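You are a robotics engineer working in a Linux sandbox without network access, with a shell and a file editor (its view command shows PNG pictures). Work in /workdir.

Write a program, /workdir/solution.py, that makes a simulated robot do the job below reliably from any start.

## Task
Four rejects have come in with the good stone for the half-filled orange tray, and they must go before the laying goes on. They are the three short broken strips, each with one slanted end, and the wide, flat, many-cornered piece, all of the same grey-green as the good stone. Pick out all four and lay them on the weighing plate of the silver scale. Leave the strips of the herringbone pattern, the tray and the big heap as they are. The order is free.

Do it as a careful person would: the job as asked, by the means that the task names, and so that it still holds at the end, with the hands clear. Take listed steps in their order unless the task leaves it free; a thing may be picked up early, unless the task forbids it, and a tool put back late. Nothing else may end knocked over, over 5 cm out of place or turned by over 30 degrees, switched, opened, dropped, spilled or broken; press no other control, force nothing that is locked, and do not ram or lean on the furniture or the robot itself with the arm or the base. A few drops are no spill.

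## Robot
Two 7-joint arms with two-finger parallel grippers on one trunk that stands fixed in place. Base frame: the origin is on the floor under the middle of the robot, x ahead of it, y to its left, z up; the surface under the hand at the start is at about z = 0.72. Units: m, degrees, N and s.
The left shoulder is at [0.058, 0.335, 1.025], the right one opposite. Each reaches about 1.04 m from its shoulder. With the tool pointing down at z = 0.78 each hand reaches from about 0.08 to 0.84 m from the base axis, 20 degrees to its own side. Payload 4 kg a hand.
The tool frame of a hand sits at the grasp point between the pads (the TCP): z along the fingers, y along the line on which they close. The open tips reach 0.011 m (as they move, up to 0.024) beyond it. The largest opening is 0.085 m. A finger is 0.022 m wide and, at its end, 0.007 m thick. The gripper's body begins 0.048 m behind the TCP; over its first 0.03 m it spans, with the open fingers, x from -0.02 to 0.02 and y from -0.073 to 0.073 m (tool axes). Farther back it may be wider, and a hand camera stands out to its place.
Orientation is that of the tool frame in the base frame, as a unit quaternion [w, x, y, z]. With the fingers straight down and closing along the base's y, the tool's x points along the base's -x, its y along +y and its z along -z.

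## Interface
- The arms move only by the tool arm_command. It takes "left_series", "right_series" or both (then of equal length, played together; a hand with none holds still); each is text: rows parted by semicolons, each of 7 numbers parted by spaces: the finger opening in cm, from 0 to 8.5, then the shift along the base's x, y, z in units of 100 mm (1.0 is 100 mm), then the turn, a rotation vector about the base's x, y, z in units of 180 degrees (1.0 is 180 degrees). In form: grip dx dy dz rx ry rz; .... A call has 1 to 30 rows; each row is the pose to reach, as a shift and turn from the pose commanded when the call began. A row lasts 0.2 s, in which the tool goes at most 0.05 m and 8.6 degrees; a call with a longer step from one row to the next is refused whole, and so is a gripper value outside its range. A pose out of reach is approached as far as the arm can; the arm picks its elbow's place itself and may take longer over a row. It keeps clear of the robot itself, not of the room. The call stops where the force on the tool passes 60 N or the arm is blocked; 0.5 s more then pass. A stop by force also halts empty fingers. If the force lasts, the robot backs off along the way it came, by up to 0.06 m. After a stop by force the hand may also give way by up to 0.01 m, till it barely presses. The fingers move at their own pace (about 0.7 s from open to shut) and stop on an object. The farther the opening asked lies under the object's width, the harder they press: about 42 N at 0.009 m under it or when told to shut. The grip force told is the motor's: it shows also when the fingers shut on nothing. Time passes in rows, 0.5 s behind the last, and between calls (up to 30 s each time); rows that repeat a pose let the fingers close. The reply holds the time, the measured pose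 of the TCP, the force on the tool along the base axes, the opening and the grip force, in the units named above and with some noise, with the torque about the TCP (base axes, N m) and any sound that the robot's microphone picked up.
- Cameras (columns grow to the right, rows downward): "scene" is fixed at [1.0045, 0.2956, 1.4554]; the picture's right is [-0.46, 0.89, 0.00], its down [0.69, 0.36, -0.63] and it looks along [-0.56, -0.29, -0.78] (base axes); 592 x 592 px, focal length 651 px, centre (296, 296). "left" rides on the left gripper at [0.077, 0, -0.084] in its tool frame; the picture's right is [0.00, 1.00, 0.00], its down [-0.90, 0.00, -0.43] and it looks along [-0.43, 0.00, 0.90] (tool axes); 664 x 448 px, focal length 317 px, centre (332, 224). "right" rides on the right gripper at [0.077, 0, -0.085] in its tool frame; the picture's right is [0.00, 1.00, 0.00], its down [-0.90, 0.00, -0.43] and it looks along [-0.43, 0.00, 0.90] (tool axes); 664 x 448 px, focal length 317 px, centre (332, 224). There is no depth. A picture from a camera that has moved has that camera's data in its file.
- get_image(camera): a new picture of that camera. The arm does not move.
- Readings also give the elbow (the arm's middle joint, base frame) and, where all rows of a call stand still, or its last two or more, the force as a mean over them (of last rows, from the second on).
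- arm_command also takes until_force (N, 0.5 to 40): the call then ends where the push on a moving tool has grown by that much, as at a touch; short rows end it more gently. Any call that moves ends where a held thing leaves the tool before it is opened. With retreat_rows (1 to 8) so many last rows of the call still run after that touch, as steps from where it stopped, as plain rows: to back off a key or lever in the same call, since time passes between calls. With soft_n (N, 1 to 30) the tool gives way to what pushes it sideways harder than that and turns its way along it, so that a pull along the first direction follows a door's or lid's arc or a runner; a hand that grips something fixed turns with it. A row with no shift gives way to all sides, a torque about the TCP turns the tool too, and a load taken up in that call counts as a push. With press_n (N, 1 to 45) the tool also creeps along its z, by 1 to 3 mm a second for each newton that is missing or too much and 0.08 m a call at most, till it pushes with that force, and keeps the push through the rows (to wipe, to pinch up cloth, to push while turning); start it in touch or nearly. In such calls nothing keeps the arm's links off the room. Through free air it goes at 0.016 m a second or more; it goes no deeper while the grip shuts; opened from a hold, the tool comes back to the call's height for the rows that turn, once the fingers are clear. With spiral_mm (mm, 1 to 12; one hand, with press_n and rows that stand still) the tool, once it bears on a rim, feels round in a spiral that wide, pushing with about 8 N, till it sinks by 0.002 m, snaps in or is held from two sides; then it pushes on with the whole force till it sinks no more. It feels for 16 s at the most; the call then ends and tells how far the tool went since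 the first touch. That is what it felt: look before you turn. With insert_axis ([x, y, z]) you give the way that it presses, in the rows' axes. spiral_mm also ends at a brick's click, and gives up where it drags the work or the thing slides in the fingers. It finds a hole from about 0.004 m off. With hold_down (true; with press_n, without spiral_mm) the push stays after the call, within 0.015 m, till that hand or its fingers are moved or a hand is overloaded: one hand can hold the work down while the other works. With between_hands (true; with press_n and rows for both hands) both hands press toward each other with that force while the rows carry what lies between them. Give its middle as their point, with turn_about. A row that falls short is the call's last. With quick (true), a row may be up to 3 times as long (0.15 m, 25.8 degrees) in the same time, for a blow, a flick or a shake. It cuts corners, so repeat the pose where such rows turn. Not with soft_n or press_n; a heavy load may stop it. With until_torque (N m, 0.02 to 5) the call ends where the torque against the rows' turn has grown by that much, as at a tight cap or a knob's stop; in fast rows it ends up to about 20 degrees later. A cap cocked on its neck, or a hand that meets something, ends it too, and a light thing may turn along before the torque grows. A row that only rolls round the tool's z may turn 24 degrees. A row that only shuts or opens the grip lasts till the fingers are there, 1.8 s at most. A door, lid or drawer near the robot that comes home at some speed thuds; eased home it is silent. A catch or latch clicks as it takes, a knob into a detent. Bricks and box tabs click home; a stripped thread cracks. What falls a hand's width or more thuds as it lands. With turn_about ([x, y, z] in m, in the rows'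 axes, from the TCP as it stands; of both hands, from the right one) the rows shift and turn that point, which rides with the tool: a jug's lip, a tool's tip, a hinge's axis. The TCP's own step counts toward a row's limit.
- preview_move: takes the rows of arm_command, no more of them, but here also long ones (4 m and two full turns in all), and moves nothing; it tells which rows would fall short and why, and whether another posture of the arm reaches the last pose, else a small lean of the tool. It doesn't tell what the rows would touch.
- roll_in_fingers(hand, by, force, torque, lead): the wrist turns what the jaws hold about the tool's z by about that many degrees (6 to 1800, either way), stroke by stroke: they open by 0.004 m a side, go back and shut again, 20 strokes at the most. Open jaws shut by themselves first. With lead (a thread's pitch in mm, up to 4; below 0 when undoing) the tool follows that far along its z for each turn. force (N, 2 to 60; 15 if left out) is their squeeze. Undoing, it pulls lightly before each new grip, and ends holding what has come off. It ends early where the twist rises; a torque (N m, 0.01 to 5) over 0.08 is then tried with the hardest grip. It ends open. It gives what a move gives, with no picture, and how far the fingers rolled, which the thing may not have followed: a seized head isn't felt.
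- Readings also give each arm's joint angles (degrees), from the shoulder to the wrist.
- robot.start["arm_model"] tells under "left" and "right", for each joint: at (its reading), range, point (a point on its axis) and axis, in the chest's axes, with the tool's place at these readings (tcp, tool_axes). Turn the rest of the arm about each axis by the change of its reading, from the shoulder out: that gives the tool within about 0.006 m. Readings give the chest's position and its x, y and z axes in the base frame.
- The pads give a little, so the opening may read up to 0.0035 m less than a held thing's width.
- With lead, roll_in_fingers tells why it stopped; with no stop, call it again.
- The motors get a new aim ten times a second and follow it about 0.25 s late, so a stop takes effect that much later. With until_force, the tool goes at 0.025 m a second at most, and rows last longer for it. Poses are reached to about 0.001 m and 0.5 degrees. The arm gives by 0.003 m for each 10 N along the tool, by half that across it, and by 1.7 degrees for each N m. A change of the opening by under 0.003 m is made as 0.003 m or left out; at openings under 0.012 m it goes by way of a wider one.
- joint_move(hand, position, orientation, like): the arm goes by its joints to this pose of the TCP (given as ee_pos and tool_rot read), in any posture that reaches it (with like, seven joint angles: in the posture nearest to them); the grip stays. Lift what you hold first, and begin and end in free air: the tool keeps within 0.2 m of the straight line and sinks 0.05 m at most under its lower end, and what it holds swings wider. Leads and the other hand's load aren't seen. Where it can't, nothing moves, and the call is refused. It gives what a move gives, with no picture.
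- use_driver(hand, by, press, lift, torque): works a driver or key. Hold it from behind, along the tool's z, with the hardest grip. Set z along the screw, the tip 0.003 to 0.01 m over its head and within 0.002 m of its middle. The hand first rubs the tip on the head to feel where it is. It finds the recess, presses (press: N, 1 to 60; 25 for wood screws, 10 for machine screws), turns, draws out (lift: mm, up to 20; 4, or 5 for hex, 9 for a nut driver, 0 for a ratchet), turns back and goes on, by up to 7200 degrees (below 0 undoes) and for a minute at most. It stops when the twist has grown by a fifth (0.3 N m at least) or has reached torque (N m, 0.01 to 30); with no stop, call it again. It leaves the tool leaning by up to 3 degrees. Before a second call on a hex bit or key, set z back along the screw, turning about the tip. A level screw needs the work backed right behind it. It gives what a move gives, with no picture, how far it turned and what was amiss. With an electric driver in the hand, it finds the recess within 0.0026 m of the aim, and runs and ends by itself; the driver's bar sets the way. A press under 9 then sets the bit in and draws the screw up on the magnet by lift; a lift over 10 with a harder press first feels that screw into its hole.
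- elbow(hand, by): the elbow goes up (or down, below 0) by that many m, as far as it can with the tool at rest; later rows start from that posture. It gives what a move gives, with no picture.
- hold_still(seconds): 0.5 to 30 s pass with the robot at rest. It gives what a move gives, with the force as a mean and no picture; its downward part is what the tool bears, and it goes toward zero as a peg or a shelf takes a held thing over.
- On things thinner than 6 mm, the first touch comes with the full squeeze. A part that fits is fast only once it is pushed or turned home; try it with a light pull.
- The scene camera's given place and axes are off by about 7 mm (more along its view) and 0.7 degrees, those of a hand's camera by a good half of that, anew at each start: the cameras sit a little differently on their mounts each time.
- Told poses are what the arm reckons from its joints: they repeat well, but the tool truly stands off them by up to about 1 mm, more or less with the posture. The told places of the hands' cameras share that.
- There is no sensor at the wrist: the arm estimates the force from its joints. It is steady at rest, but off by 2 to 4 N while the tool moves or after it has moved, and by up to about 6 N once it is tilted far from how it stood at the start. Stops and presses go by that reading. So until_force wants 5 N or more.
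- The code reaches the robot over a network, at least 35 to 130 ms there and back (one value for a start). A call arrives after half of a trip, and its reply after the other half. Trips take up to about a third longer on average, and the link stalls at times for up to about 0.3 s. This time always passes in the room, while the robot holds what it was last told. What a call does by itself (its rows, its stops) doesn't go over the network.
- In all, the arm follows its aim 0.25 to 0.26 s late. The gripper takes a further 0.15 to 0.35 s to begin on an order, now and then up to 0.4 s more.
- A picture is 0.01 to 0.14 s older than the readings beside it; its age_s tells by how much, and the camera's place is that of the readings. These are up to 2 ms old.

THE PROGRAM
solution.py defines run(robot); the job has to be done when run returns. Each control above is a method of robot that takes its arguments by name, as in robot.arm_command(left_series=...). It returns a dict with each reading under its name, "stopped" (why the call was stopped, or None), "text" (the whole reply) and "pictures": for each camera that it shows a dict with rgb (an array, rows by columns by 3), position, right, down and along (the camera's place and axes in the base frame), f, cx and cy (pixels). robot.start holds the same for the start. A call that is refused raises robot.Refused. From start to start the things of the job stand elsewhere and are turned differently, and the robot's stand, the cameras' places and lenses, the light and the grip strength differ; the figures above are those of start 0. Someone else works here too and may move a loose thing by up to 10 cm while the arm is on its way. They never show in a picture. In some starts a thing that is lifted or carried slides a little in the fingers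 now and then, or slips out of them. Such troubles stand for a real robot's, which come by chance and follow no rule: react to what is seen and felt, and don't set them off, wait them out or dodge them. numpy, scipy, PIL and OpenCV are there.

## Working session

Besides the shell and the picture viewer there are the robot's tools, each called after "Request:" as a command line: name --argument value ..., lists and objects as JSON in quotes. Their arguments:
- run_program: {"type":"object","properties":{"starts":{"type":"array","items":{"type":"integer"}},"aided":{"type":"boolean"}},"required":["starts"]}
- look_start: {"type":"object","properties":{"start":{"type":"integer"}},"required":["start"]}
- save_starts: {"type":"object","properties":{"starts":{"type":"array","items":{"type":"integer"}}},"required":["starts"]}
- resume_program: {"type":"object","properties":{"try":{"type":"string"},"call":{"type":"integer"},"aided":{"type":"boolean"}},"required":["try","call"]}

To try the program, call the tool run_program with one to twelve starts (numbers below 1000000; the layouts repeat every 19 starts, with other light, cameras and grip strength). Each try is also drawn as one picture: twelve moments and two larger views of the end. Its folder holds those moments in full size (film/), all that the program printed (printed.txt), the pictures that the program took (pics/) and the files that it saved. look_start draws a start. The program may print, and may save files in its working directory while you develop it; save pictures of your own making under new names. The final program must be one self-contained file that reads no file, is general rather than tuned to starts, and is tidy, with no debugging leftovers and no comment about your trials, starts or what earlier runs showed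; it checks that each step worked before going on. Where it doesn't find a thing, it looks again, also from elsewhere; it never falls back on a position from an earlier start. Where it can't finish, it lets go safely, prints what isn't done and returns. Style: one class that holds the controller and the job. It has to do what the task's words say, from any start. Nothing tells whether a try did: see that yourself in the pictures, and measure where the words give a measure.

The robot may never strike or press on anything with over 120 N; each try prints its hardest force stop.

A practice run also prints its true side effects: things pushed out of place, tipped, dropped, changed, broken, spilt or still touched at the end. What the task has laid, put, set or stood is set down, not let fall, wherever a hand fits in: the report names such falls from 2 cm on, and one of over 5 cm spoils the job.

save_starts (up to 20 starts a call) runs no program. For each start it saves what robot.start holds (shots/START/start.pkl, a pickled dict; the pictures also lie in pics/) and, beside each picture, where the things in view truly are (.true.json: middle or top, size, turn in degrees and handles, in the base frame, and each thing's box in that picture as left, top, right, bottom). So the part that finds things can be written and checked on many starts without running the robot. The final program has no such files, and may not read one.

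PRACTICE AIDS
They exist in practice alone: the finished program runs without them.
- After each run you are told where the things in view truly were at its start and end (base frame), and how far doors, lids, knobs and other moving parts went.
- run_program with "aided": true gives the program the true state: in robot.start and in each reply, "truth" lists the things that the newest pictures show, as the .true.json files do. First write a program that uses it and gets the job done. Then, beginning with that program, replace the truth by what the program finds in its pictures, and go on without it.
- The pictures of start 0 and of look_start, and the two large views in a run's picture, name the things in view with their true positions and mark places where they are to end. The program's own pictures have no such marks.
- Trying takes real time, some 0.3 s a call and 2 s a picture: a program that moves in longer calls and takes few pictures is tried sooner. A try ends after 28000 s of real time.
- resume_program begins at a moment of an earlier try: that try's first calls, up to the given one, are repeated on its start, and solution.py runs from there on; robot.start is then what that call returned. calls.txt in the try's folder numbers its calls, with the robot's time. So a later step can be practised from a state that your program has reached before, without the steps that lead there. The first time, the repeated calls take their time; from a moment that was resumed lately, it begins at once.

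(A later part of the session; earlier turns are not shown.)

View /workdir/view/a.png

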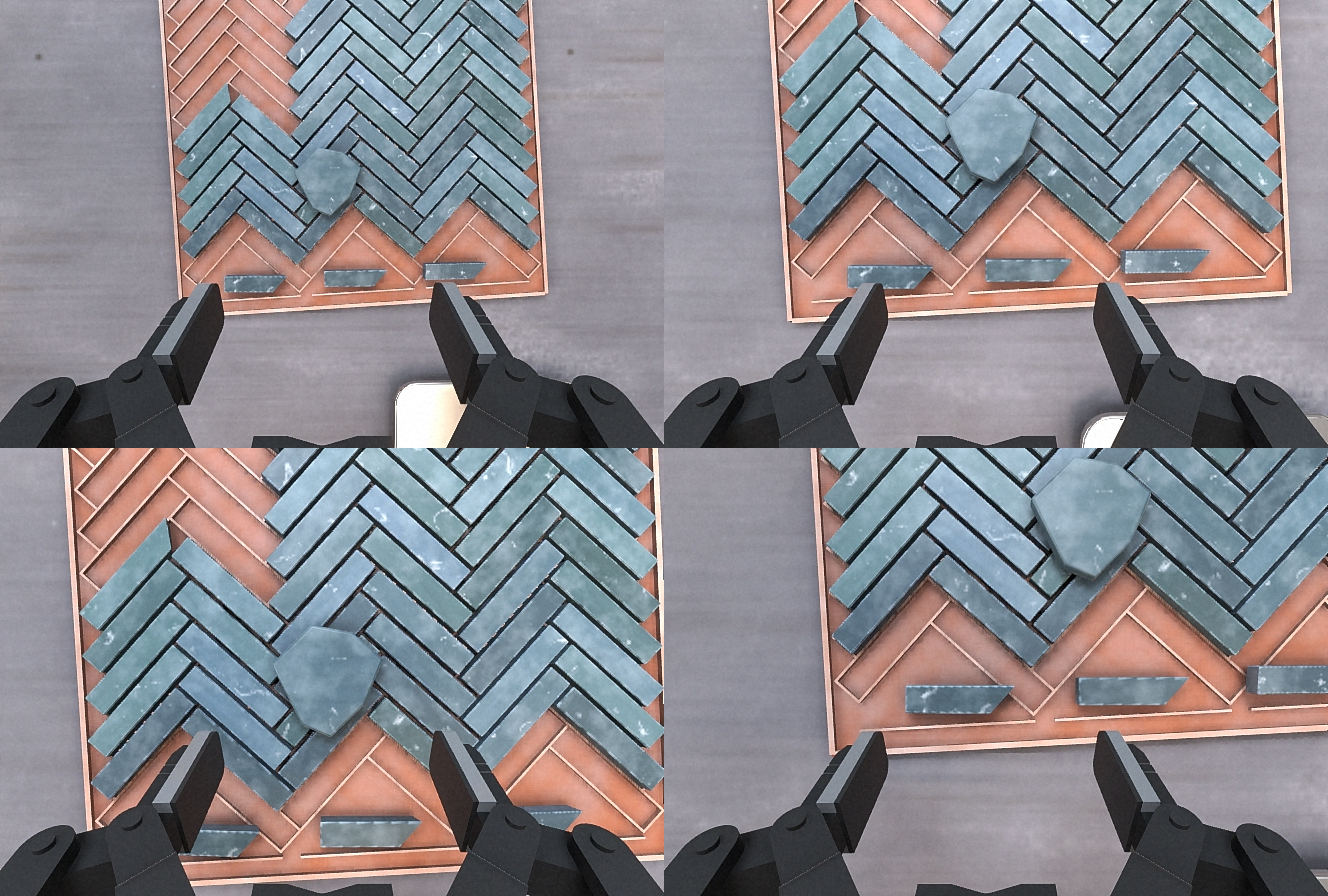

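View /workdir/view/b.png

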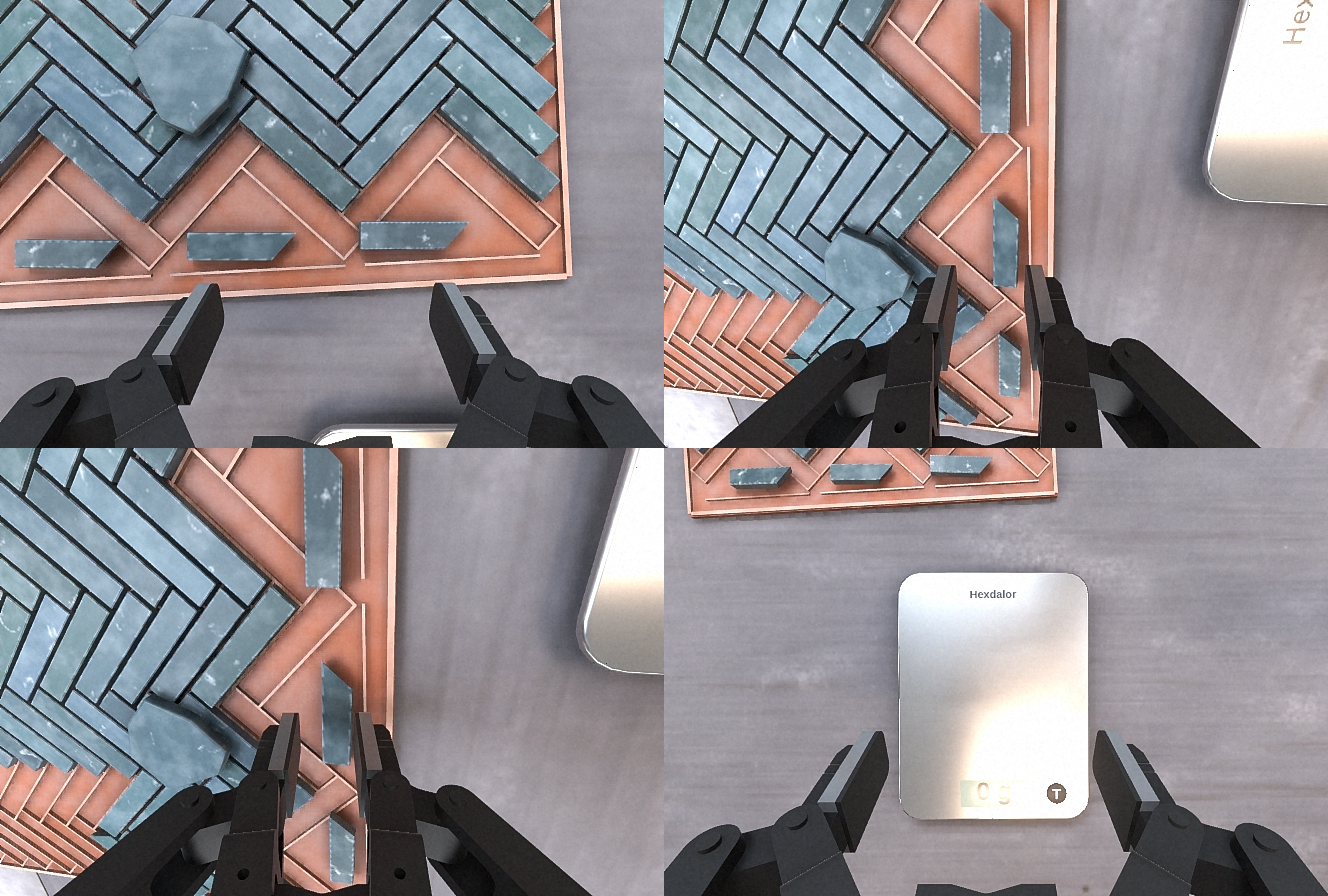

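```bash
cd /workdir; cat > util.py <<'EOF'
import numpy as np, cv2, json, pickle
from PIL import Image
def load(path):
    p=json.load(open(path[:-4]+'.json')); p={k:(np.array(v) if isinstance(v,list) else v) for k,v in p.items()}
    p['rgb']=np.array(Image.open(path).convert('RGB')); return p
def proj(p,P):
    d=np.asarray(P,float)-p['position']; z=d@p['along']
    return np.stack([p['cx']+p['f']*(d@p['right'])/z,p['cy']+p['f']*(d@p['down'])/z],-1)
def ortho(p,c,half,res,z,off=-0.5):
    hx,hy=half if np.ndim(half) else (half,half)
    xs=c[0]+hx-np.arange(int(2*hx/res)+1)*res; ys=c[1]+hy-np.arange(int(2*hy/res)+1)*res
    X,Y=np.meshgrid(xs,ys,indexing='ij')
    uv=(proj(p,np.stack([X,Y,np.full_like(X,z)],-1))+off).astype(np.float32)
    return cv2.remap(p['rgb'],uv[...,0],uv[...,1],cv2.INTER_CUBIC)
EOF
python3 -c "
from util import *
o=[]
for n in ['006','008','010','013']:
    p=load(f'runs/002_start1/pics/{n}_left.png')
    im=ortho(p,(0.868,0.091),0.04,0.000125,0.740)
    for k in range(0,641,80):
        im[k,::8]=(255,255,0); im[::8,k]=(255,255,0)
    o.append(im)
Image.fromarray(np.vstack([np.hstack(o[:2]),np.hstack(o[2:])])).save('view/a.png')
"
```

```text
(no output)
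```

View /workdir/view/a.png

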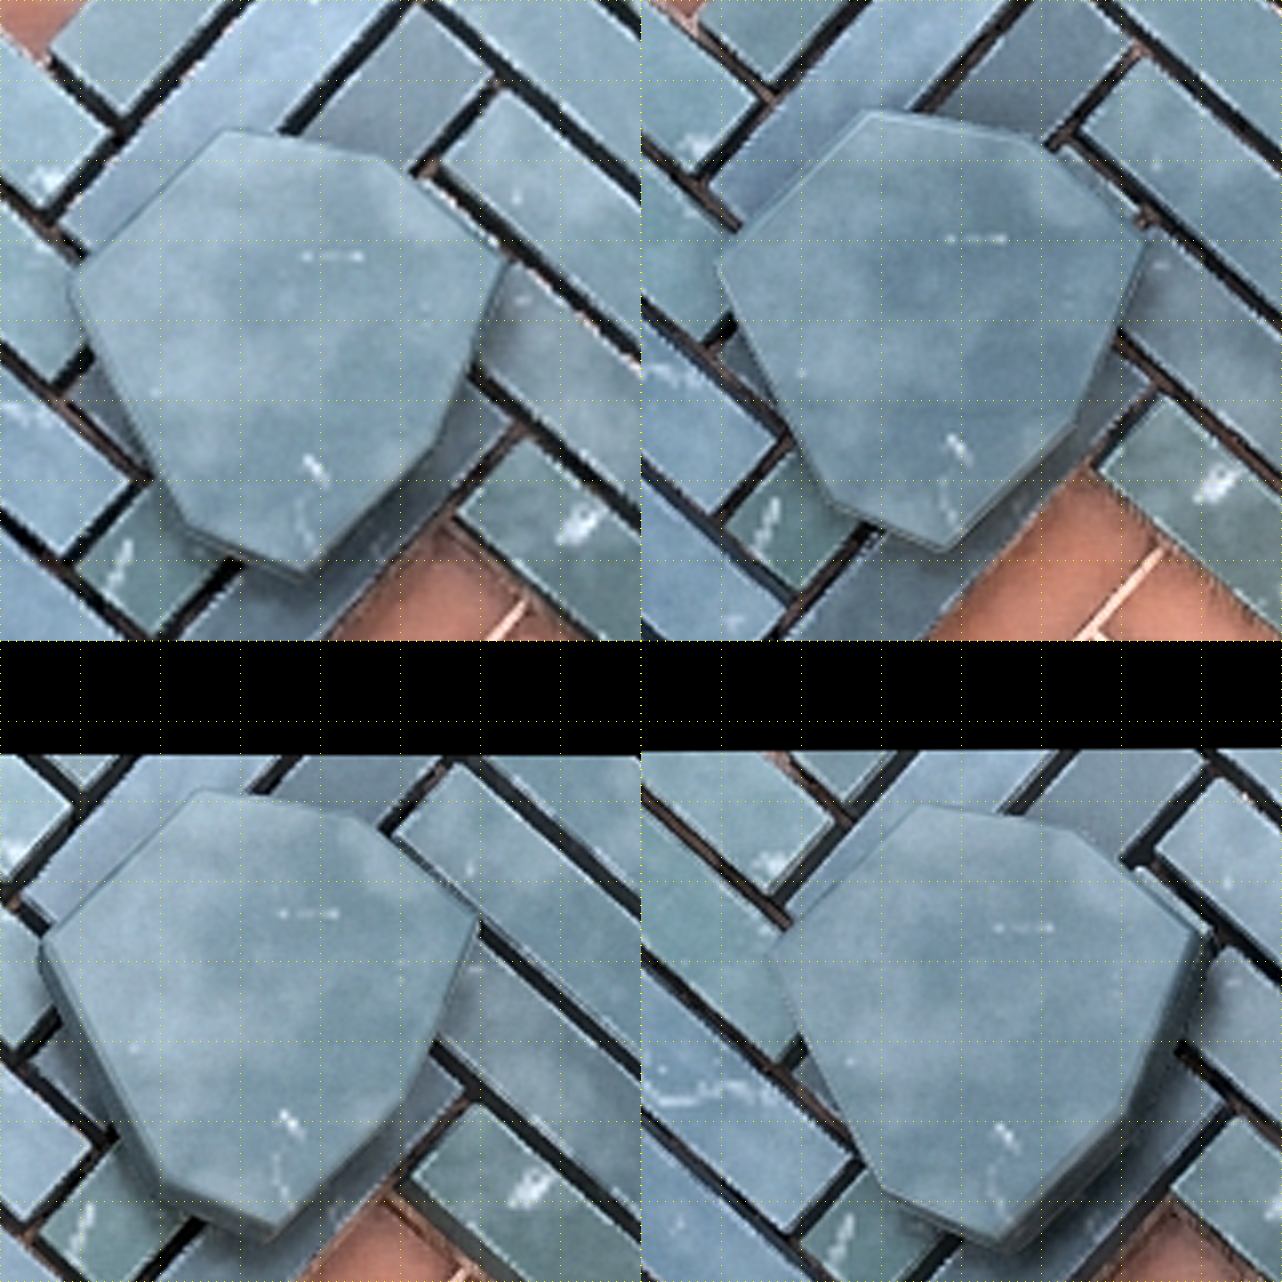

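```bash
cd /workdir; cat > ba_test.py <<'EOF'
from util import *
from scipy.spatial.transform import Rotation as Rot
from scipy.optimize import least_squares
import glob,sys,time
def corrected(p,x):
    A=np.array([p['right'],p['down'],p['along']]).T
    A=Rot.from_matrix(A).as_matrix()
    B=A@Rot.from_rotvec(x[3:6]).as_matrix()
    q=dict(p); q.update(position=p['position']+A@x[:3],right=B[:,0],down=B[:,1],along=B[:,2]); 
    if len(x)>6: q['f']=p['f']*(1+x[6])
    return q
def rays(p,uv):
    d=((uv[:,0]-p['cx'])/p['f'])[:,None]*p['right']+((uv[:,1]-p['cy'])/p['f'])[:,None]*p['down']+p['along']
    return d/np.linalg.norm(d,axis=1,keepdims=True)
ps=[load(f'runs/002_start1/pics/{n}_left.png') for n in ['004','006','008','010','013','015','018']]
for p in ps:
    m=cv2.morphologyEx((p['rgb'].max(2)<75).astype(np.uint8),cv2.MORPH_OPEN,np.ones((11,11)))
    m=cv2.dilate(m,np.ones((25,25)))
    p['valid']=(1-m)*255
c=(0.85,0.06);half=(0.12,0.17);res=0.0007;z=0.732
x=np.zeros(6)
def run(ps,x,R,nx=6):
    qs=[corrected(p,x) for p in ps]
    os_=[cv2.cvtColor(ortho(q,c,half,res,z),cv2.COLOR_RGB2GRAY) for q in qs]
    vs=[ortho({**q,'rgb':q['valid']},c,half,res,z)>250 for q in qs]
    W=10
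    pts=cv2.goodFeaturesToTrack(os_[0],300,0.02,8,mask=cv2.erode(vs[0].astype(np.uint8),np.ones((2*W+1,2*W+1)),borderValue=0))[:,0].astype(int)
    UV=np.full((len(ps),len(pts),2),np.nan)
    for j,(u,v) in enumerate(pts):
        t=os_[0][v-W:v+W+1,u-W:u+W+1]
        for k in range(len(ps)):
            if min(u,v)<W+R or v+W+R>=os_[0].shape[0] or u+W+R>=os_[0].shape[1]: continue
            s=cv2.matchTemplate(os_[k][v-W-R:v+W+R+1,u-W-R:u+W+R+1],t,cv2.TM_CCOEFF_NORMED)
            _,best,_,(a,b)=cv2.minMaxLoc(s)
            if best<0.8 or min(a,b)==0 or max(a,b)==2*R or not vs[k][v+b-R-W:v+b-R+W+1,u+a-R-W:u+a-R+W+1].all(): continue
            da=0.5*(s[b,a-1]-s[b,a+1])/(s[b,a-1]+s[b,a+1]-2*best); db=0.5*(s[b-1,a]-s[b+1,a])/(s[b-1,a]+s[b+1,a]-2*best)
            UV[k,j]=proj(qs[k],[c[0]+half[0]-(v+b+db-R)*res,c[1]+half[1]-(u+a+da-R)*res,z])
    ok=~np.isnan(UV[...,0]); keep=ok.sum(0)>=3; UV=np.nan_to_num(UV[:,keep]); ok=ok[:,keep]
    def tri(x):
        qs=[corrected(p,x) for p in ps]
        D=np.array([rays(q,uv) for q,uv in zip(qs,UV)]); O=np.array([q['position'] for q in qs])
        M=(np.eye(3)-D[...,None]*D[...,None,:])*ok[...,None,None]
        P=np.linalg.solve(M.sum(0),np.einsum('knij,kj->ni',M,O)[...,None])[...,0]
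        return P,np.array([proj(q,P) for q in qs])-UV
    def f(x):
        P,r=tri(x); return np.r_[r[ok].ravel(),x[:3]/0.006,x[3:6]/0.01]
    s=least_squares(f,np.r_[x,np.zeros(nx-len(x))],loss='cauchy',f_scale=1.0,x_scale=0.005)
    P,r=tri(s.x)
    print(ok.sum(1),np.round(s.x[:3]*1000,2),np.round(np.degrees(s.x[3:6]),2),s.x[6:],'z',np.round(np.median(P[:,2]),4),'res',[np.round(np.median(r[k][ok[k]],0),2).tolist() for k in range(len(ps))],np.median(np.abs(r[ok])))
    return s.x
for R in [18,8,5]: x=run(ps,x,R)
run(ps,x,5,7)
o=[]
for p in [ps[1],ps[2],ps[3],ps[5]]:
    im=ortho(corrected(p,x),(0.868,0.091),0.04,0.000125,0.740)
    for k in range(0,641,80):
        im[k,::8]=(255,255,0); im[::8,k]=(255,255,0)
    o.append(im)
Image.fromarray(np.vstack([np.hstack(o[:2]),np.hstack(o[2:])])).save('view/a.png')
o=[]
for cc,p in [((0.778,0.158),ps[3]),((0.782,0.067),ps[4]),((0.788,-0.023),ps[4]),((0.782,0.067),ps[5])]:
    im=ortho(corrected(p,x),cc,0.04,0.000125,0.733)
    for k in range(0,641,80):
        im[k,::8]=(255,255,0); im[::8,k]=(255,255,0)
    o.append(im)
Image.fromarray(np.vstack([np.hstack(o[:2]),np.hstack(o[2:])])).save('view/b.png')
EOF
time python3 ba_test.py
```

```text
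[227 216 187  99 126 110  93] [ 1.36 -8.19 -1.19] [-0.54 -0.01  0.33] [] z 0.7209 res [[0.03, -0.23], [0.39, 0.56], [0.49, -0.67], [-0.21, 1.31], [-1.9, -0.39], [-0.01, -0.06], [0.11, -0.26]] 0.5608324329398613
[225 222 186  93  79  33  20] [  5.26   3.12 -45.76] [-0.5   0.06  0.25] [] z 0.7674 res [[-0.03, -0.14], [0.25, 0.2], [0.28, -0.15], [-0.06, 0.42], [-1.04, -0.3], [-0.23, 0.34], [0.13, -0.36]] 0.4017445228645329
[13  3  6  6  4  6  2] [  5.    -1.76 -38.38] [-0.56  0.22 -0.84] [] z 0.7216 res [[-0.06, 0.24], [0.22, 2.17], [-0.09, -1.33], [0.66, -0.27], [-0.24, 0.36], [-0.06, 0.31], [-1.89, -4.13]] 0.6761028783004619
[39  8 19  6 17 29 13] [  5.23   1.54 -54.08] [-0.76  0.61 -0.9 ] [-0.00683428] z 0.7485 res [[-0.17, 0.08], [0.56, 3.21], [0.08, -0.03], [0.17, -2.28], [-0.03, -0.31], [-0.83, -0.01], [1.11, 0.25]] 0.6876233693999438
real	0m4.874s
user	0m4.582s
sys	0m0.518s
```

View /workdir/view/a.png

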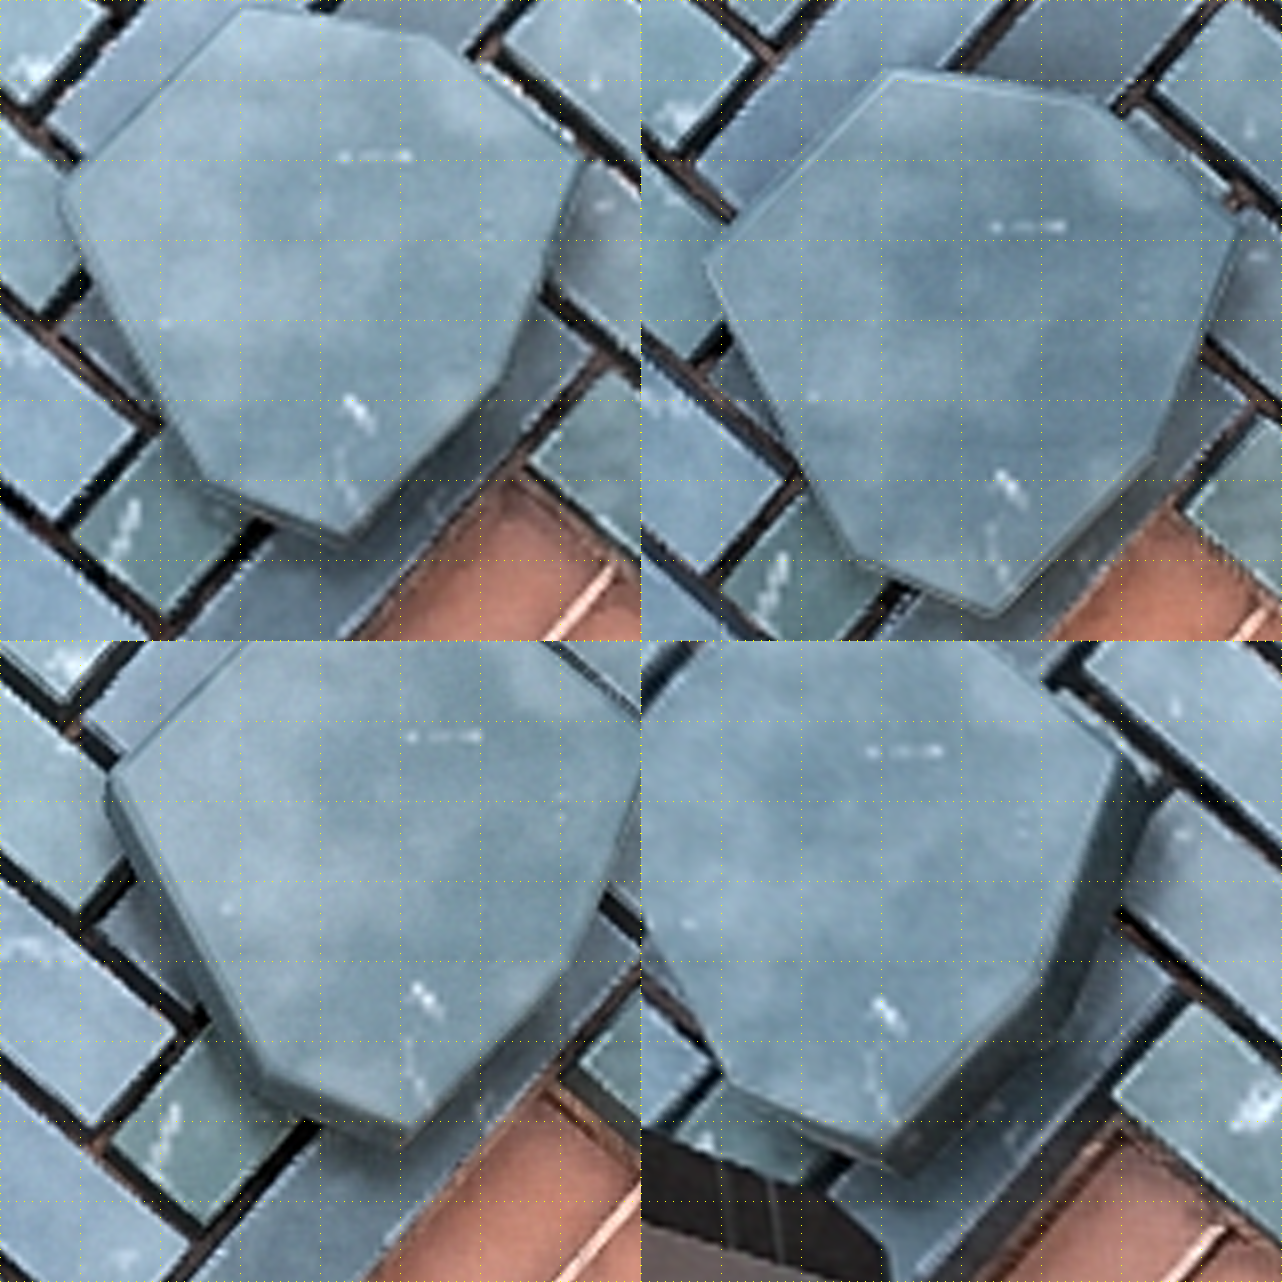

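View /workdir/view/b.png

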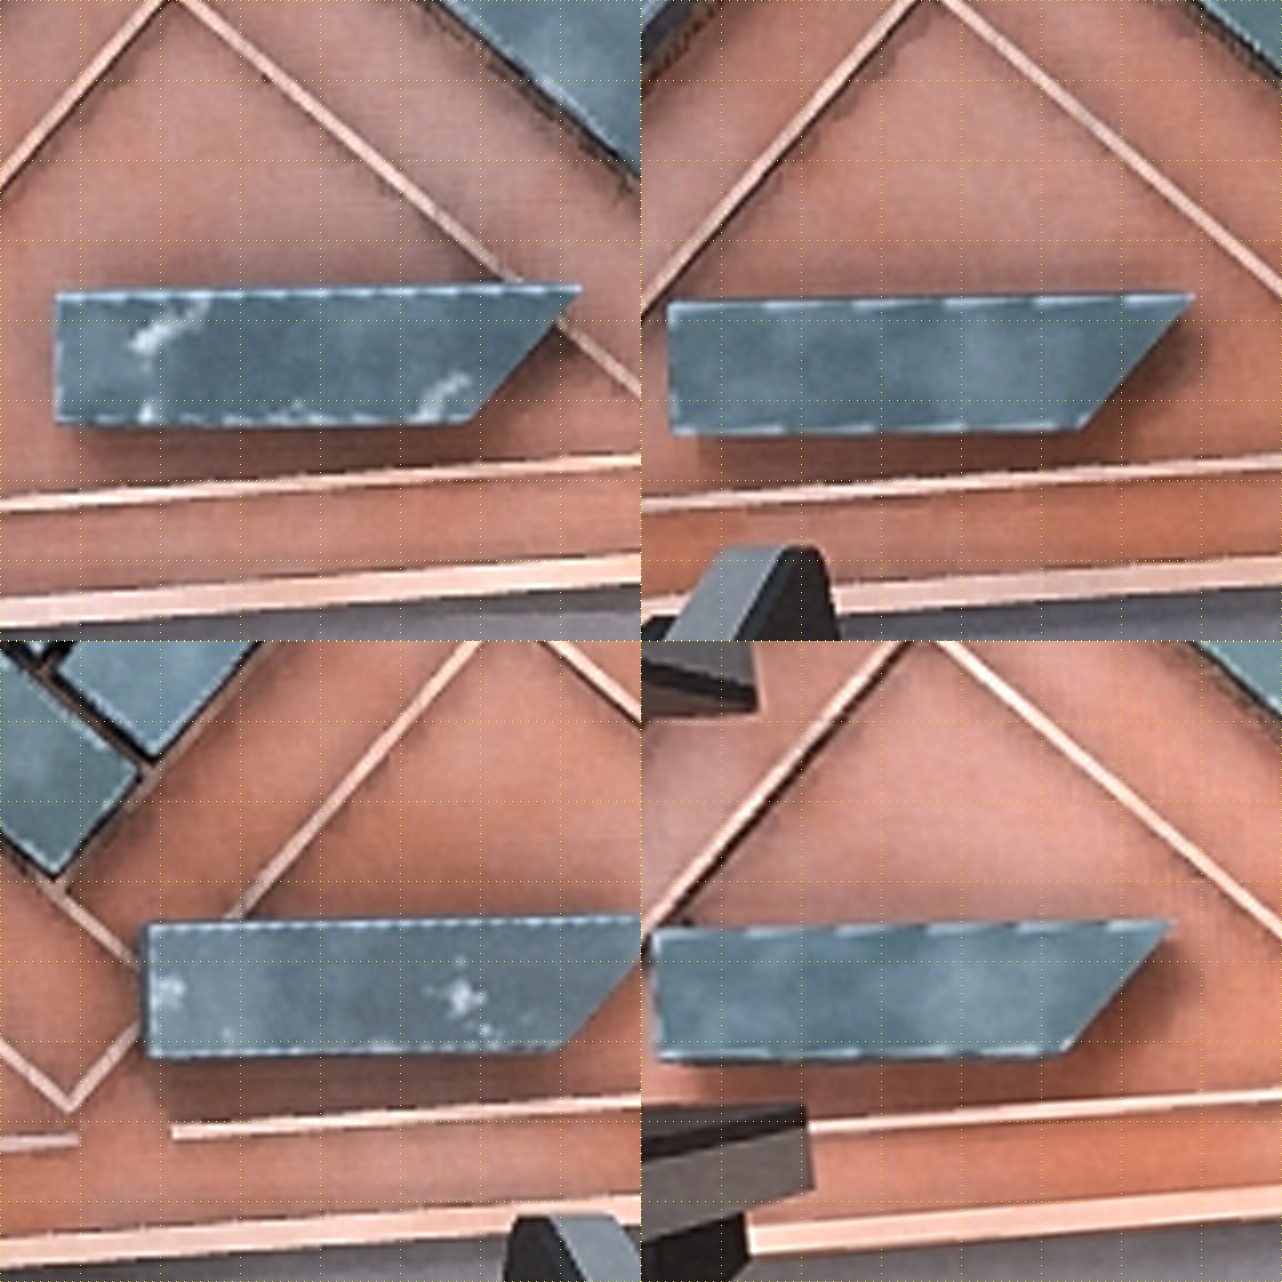

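```bash
cd /workdir; python3 -c "
from util import *
from scipy.spatial.transform import Rotation as Rot
o=[]
for i,h in [(0,'left'),(0,'right'),(1,'left'),(4,'right'),(11,'left'),(14,'right')]:
    s=pickle.load(open(f'shots/{i}/start.pkl','rb')); p=s['pictures'][h]
    q=s[h+'_tool_rot'];R=Rot.from_quat([q[1],q[2],q[3],q[0]]).as_matrix(); t=np.array(s[h+'_ee_pos'])
    print(np.round(R.T@(p['position']-t),4),np.round(R.T@p['along'],4),np.round(R.T@p['right'],4),s[h+'_finger_gap'])
    S=2.5
    im=cv2.resize(p['rgb'][240:,150:514],None,fx=S,fy=S,interpolation=cv2.INTER_CUBIC)
    for sg in (1,-1):
        P=np.array([[.011,sg*.0425,.011],[-.011,sg*.0425,.011],[-.011,sg*.0425,-.0265],[.011,sg*.0425,-.0265]])@R.T+t
        uv=(proj(p,P)-[150,240])*S
        cv2.polylines(im,[uv.astype(np.int32)],True,(255,255,0),1)
    o.append(im)
Image.fromarray(np.vstack([np.hstack(o[k:k+2]) for k in (0,2,4)])).save('view/a.png')
"
```

```text
[ 0.076  0.    -0.084] [-4.311e-01  1.000e-04  9.023e-01] [1.1e-03 1.0e+00 3.0e-04] 0.0851
[ 0.0762 -0.0003 -0.0838] [-4.305e-01  4.000e-04  9.025e-01] [ 3.e-04  1.e+00 -3.e-04] 0.0851
[ 0.076   0.0012 -0.0839] [-4.306e-01  3.000e-04  9.026e-01] [ 4.e-04  1.e+00 -1.e-04] 0.0851
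[ 0.0778  0.0003 -0.083 ] [-4.307e-01  2.000e-04  9.025e-01] [-0.0014  1.     -0.001 ] 0.0853
[ 0.0761  0.0015 -0.0839] [-4.312e-01 -9.000e-04  9.023e-01] [1.0e-04 1.0e+00 1.1e-03] 0.0851
[ 0.076  -0.0002 -0.0838] [-0.4308  0.0019  0.9025] [ 7.0e-04  1.0e+00 -1.7e-03] 0.0853
```

View /workdir/view/a.png

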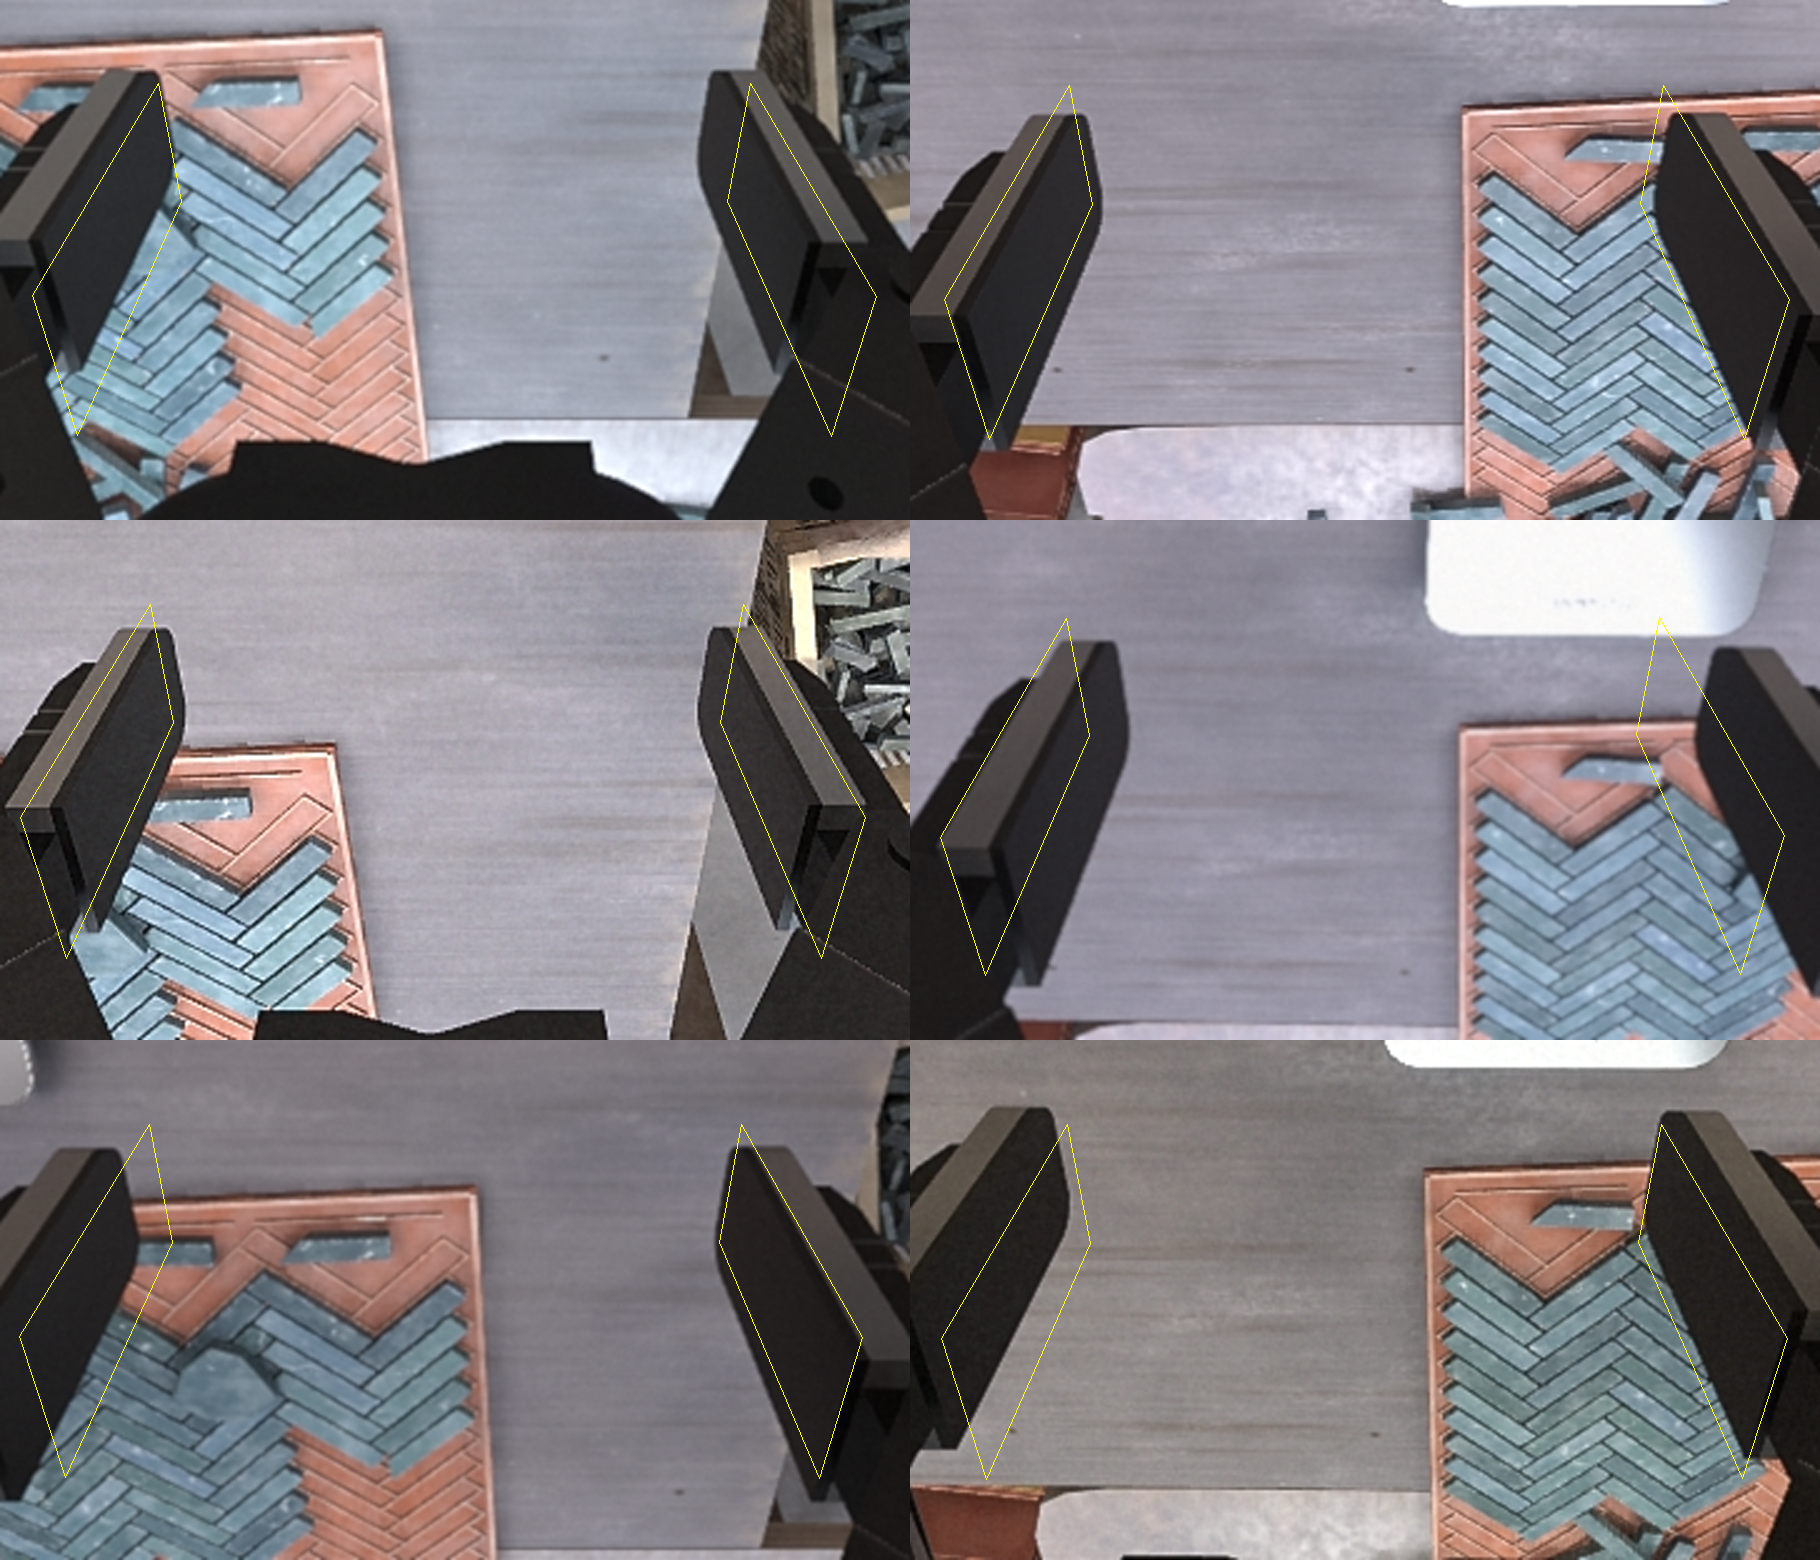

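```bash
cd /workdir; python3 - <<'EOF'
s=open('ba_test.py').read()
s=s.replace("return np.r_[r[ok].ravel(),x[:3]/0.006,x[3:6]/0.01]","return np.r_[r[ok].ravel(),x[:3]/0.006,x[3:6]/0.01,(P[:,2]-0.732)/0.0007]").replace("x=np.zeros(6)\n","x=np.zeros(6);x[2]=-0.01\n").replace("[18,8,5]","[14,8,5]")
s+='''
S=pickle.load(open('runs/002_start1/snap00.pkl','rb'))
o=[]
for n,h in [('00','left'),('05','left'),('07','left')]:
    S=pickle.load(open(f'runs/002_start1/snap{n}.pkl','rb'))
    p=corrected(S['pictures']['left'],x); q=S['left_tool_rot'];R=Rot.from_quat([q[1],q[2],q[3],q[0]]).as_matrix(); t=np.array(S['left_ee_pos']); g=S['left_finger_gap']
    print(g,R.T@(p['position']-t))
    row=[]
    for sg in (1,-1):
        X,Z=np.meshgrid(np.arange(-200,201)*1e-4,np.arange(-300,301)*1e-4)
        P=np.stack([X,np.full_like(X,sg*g/2),Z],-1)@R.T+t
        uv=(proj(p,P)-0.5).astype(np.float32)
        im=cv2.remap(p['rgb'],uv[...,0],uv[...,1],cv2.INTER_CUBIC)
        im=(255*(im/255.)**0.6).astype(np.uint8)
        for k in range(0,601,100):
            im[k,::8]=(255,255,0)
        for k in range(0,401,100): im[::8,k]=(255,255,0)
        row.append(im)
    o.append(np.vstack(row))
Image.fromarray(np.hstack(o)).save('view/c.png')
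'''
open('ba_test.py','w').write(s)
EOF
python3 ba_test.py; python3 mont.py view/a.png 2 view/a.png view/b.png;  python3 -c "
from PIL import Image
im=Image.open('/workdir/view/a.png'); im.resize((im.size[0]*5//8,im.size[1]*5//8),Image.LANCZOS).save('/workdir/view/a.png')"
```

```text
[228 216 194 110 130 120  96] [  2.33  -4.95 -12.31] [-0.51  0.04  0.35] [] z 0.732 res [[0.02, -0.21], [0.5, 0.6], [0.53, -0.73], [-0.31, 1.33], [-1.84, -0.45], [-0.04, -0.09], [0.05, 0.05]] 0.586831839937048
[239 228 201 117 133 112  98] [  2.46  -4.84 -12.12] [-0.5 -0.   0.3] [] z 0.732 res [[0.06, -0.19], [0.44, 0.49], [0.56, -0.6], [-0.39, 1.14], [-1.82, -0.48], [0.05, -0.21], [0.01, 0.04]] 0.5023574349413877
[245 226 202 112 130 115  91] [  2.2   -4.98 -12.15] [-0.52  0.05  0.29] [] z 0.732 res [[0.01, -0.21], [0.5, 0.56], [0.56, -0.61], [-0.29, 1.13], [-1.56, -0.38], [-0.01, -0.17], [0.02, 0.16]] 0.4532703611661475
[241 218 199 110 128 116  94] [  2.2   -4.99 -13.1 ] [-0.51  0.07  0.31] [0.00448038] z 0.732 res [[-0.03, -0.23], [0.46, 0.59], [0.62, -0.52], [-0.2, 1.22], [-1.68, -0.43], [-0.09, -0.18], [0.12, 0.08]] 0.4521275712696422Traceback (most recent call last):
  File "/workdir/ba_test.py", line 72, in <module>
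    p=corrected(S['pictures']['left'],x); q=S['left_tool_rot'];R=Rot.from_quat([q[1],q[2],q[3],q[0]]).as_matrix(); t=np.array(S['left_ee_pos']); g=S['left_finger_gap']
                                            ~^^^^^^^^^^^^^^^^^
KeyError: 'left_tool_rot'
```

View /workdir/view/a.png

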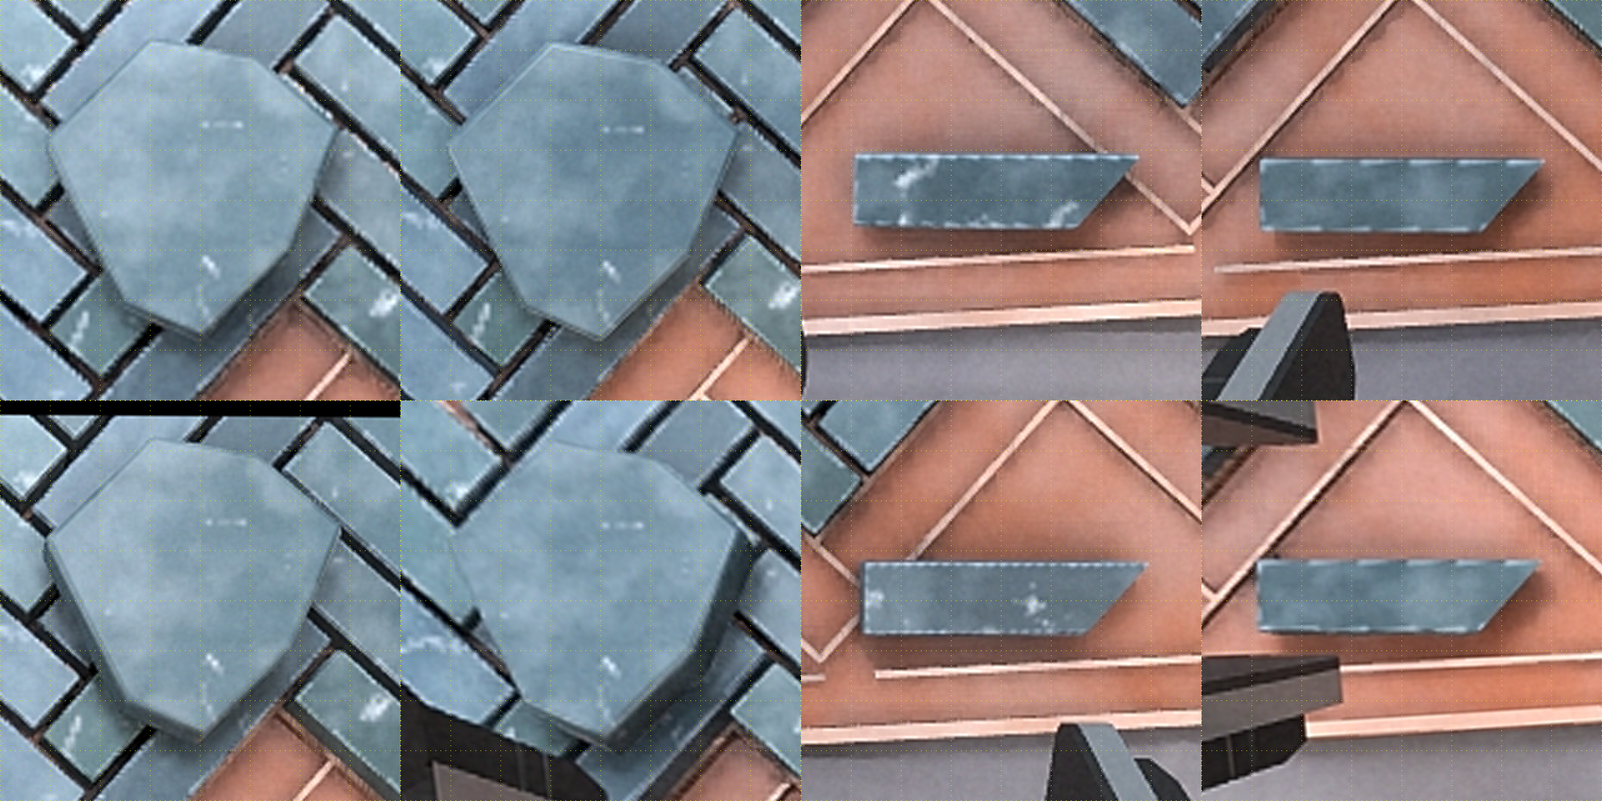

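View /workdir/view/c.png

```text
The path /workdir/view/c.png does not exist. Please provide a valid path.
```

```bash
cd /workdir; cat > pad_test.py <<'EOF'
from util import *
from scipy.spatial.transform import Rotation as Rot
src=open('ba_test.py').read(); exec(src[src.index('def corrected'):src.index('def rays')])
x=np.r_[np.array([2.2,-4.98,-12.15])/1000,np.radians([-0.52,0.05,0.29])]
print(pickle.load(open('runs/002_start1/snap00.pkl','rb')).keys())
S=pickle.load(open('shots/1/start.pkl','rb'))
o=[]
for path,t,q,g in [('shots/1/pics/000_left.png',S['left_ee_pos'],S['left_tool_rot'],.0851),('runs/002_start1/pics/024_left.png',0,0,.0851),('runs/002_start1/pics/015_left.png',0,0,.030),('runs/002_start1/pics/018_left.png',0,0,.024)]:
    p=dict(S['pictures']['left']); p['rgb']=load(path)['rgb']; p=corrected(p,x)
    q=S['left_tool_rot'];R=Rot.from_quat([q[1],q[2],q[3],q[0]]).as_matrix(); t=np.array(S['left_ee_pos'])
    row=[]
    for sg in (1,-1):
        X,Z=np.meshgrid(np.arange(-200,201)*1e-4,np.arange(-300,301)*1e-4)
        P=np.stack([X,np.full_like(X,sg*g/2),Z],-1)@R.T+t
        uv=(proj(p,P)-0.5).astype(np.float32)
        im=cv2.remap(p['rgb'],uv[...,0],uv[...,1],cv2.INTER_CUBIC)
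        im=(255*(im/255.)**0.6).astype(np.uint8)
        for k in range(0,601,100):
            im[k,::8]=(255,255,0)
        for k in range(0,401,100): im[::8,k]=(255,255,0)
        row.append(im)
    o.append(np.vstack(row))
Image.fromarray(np.hstack(o)).save('view/c.png')
EOF
python3 pad_test.py
```

```text
dict_keys(['stopped', 'text', 'taken', 'truth', 'pictures'])
```

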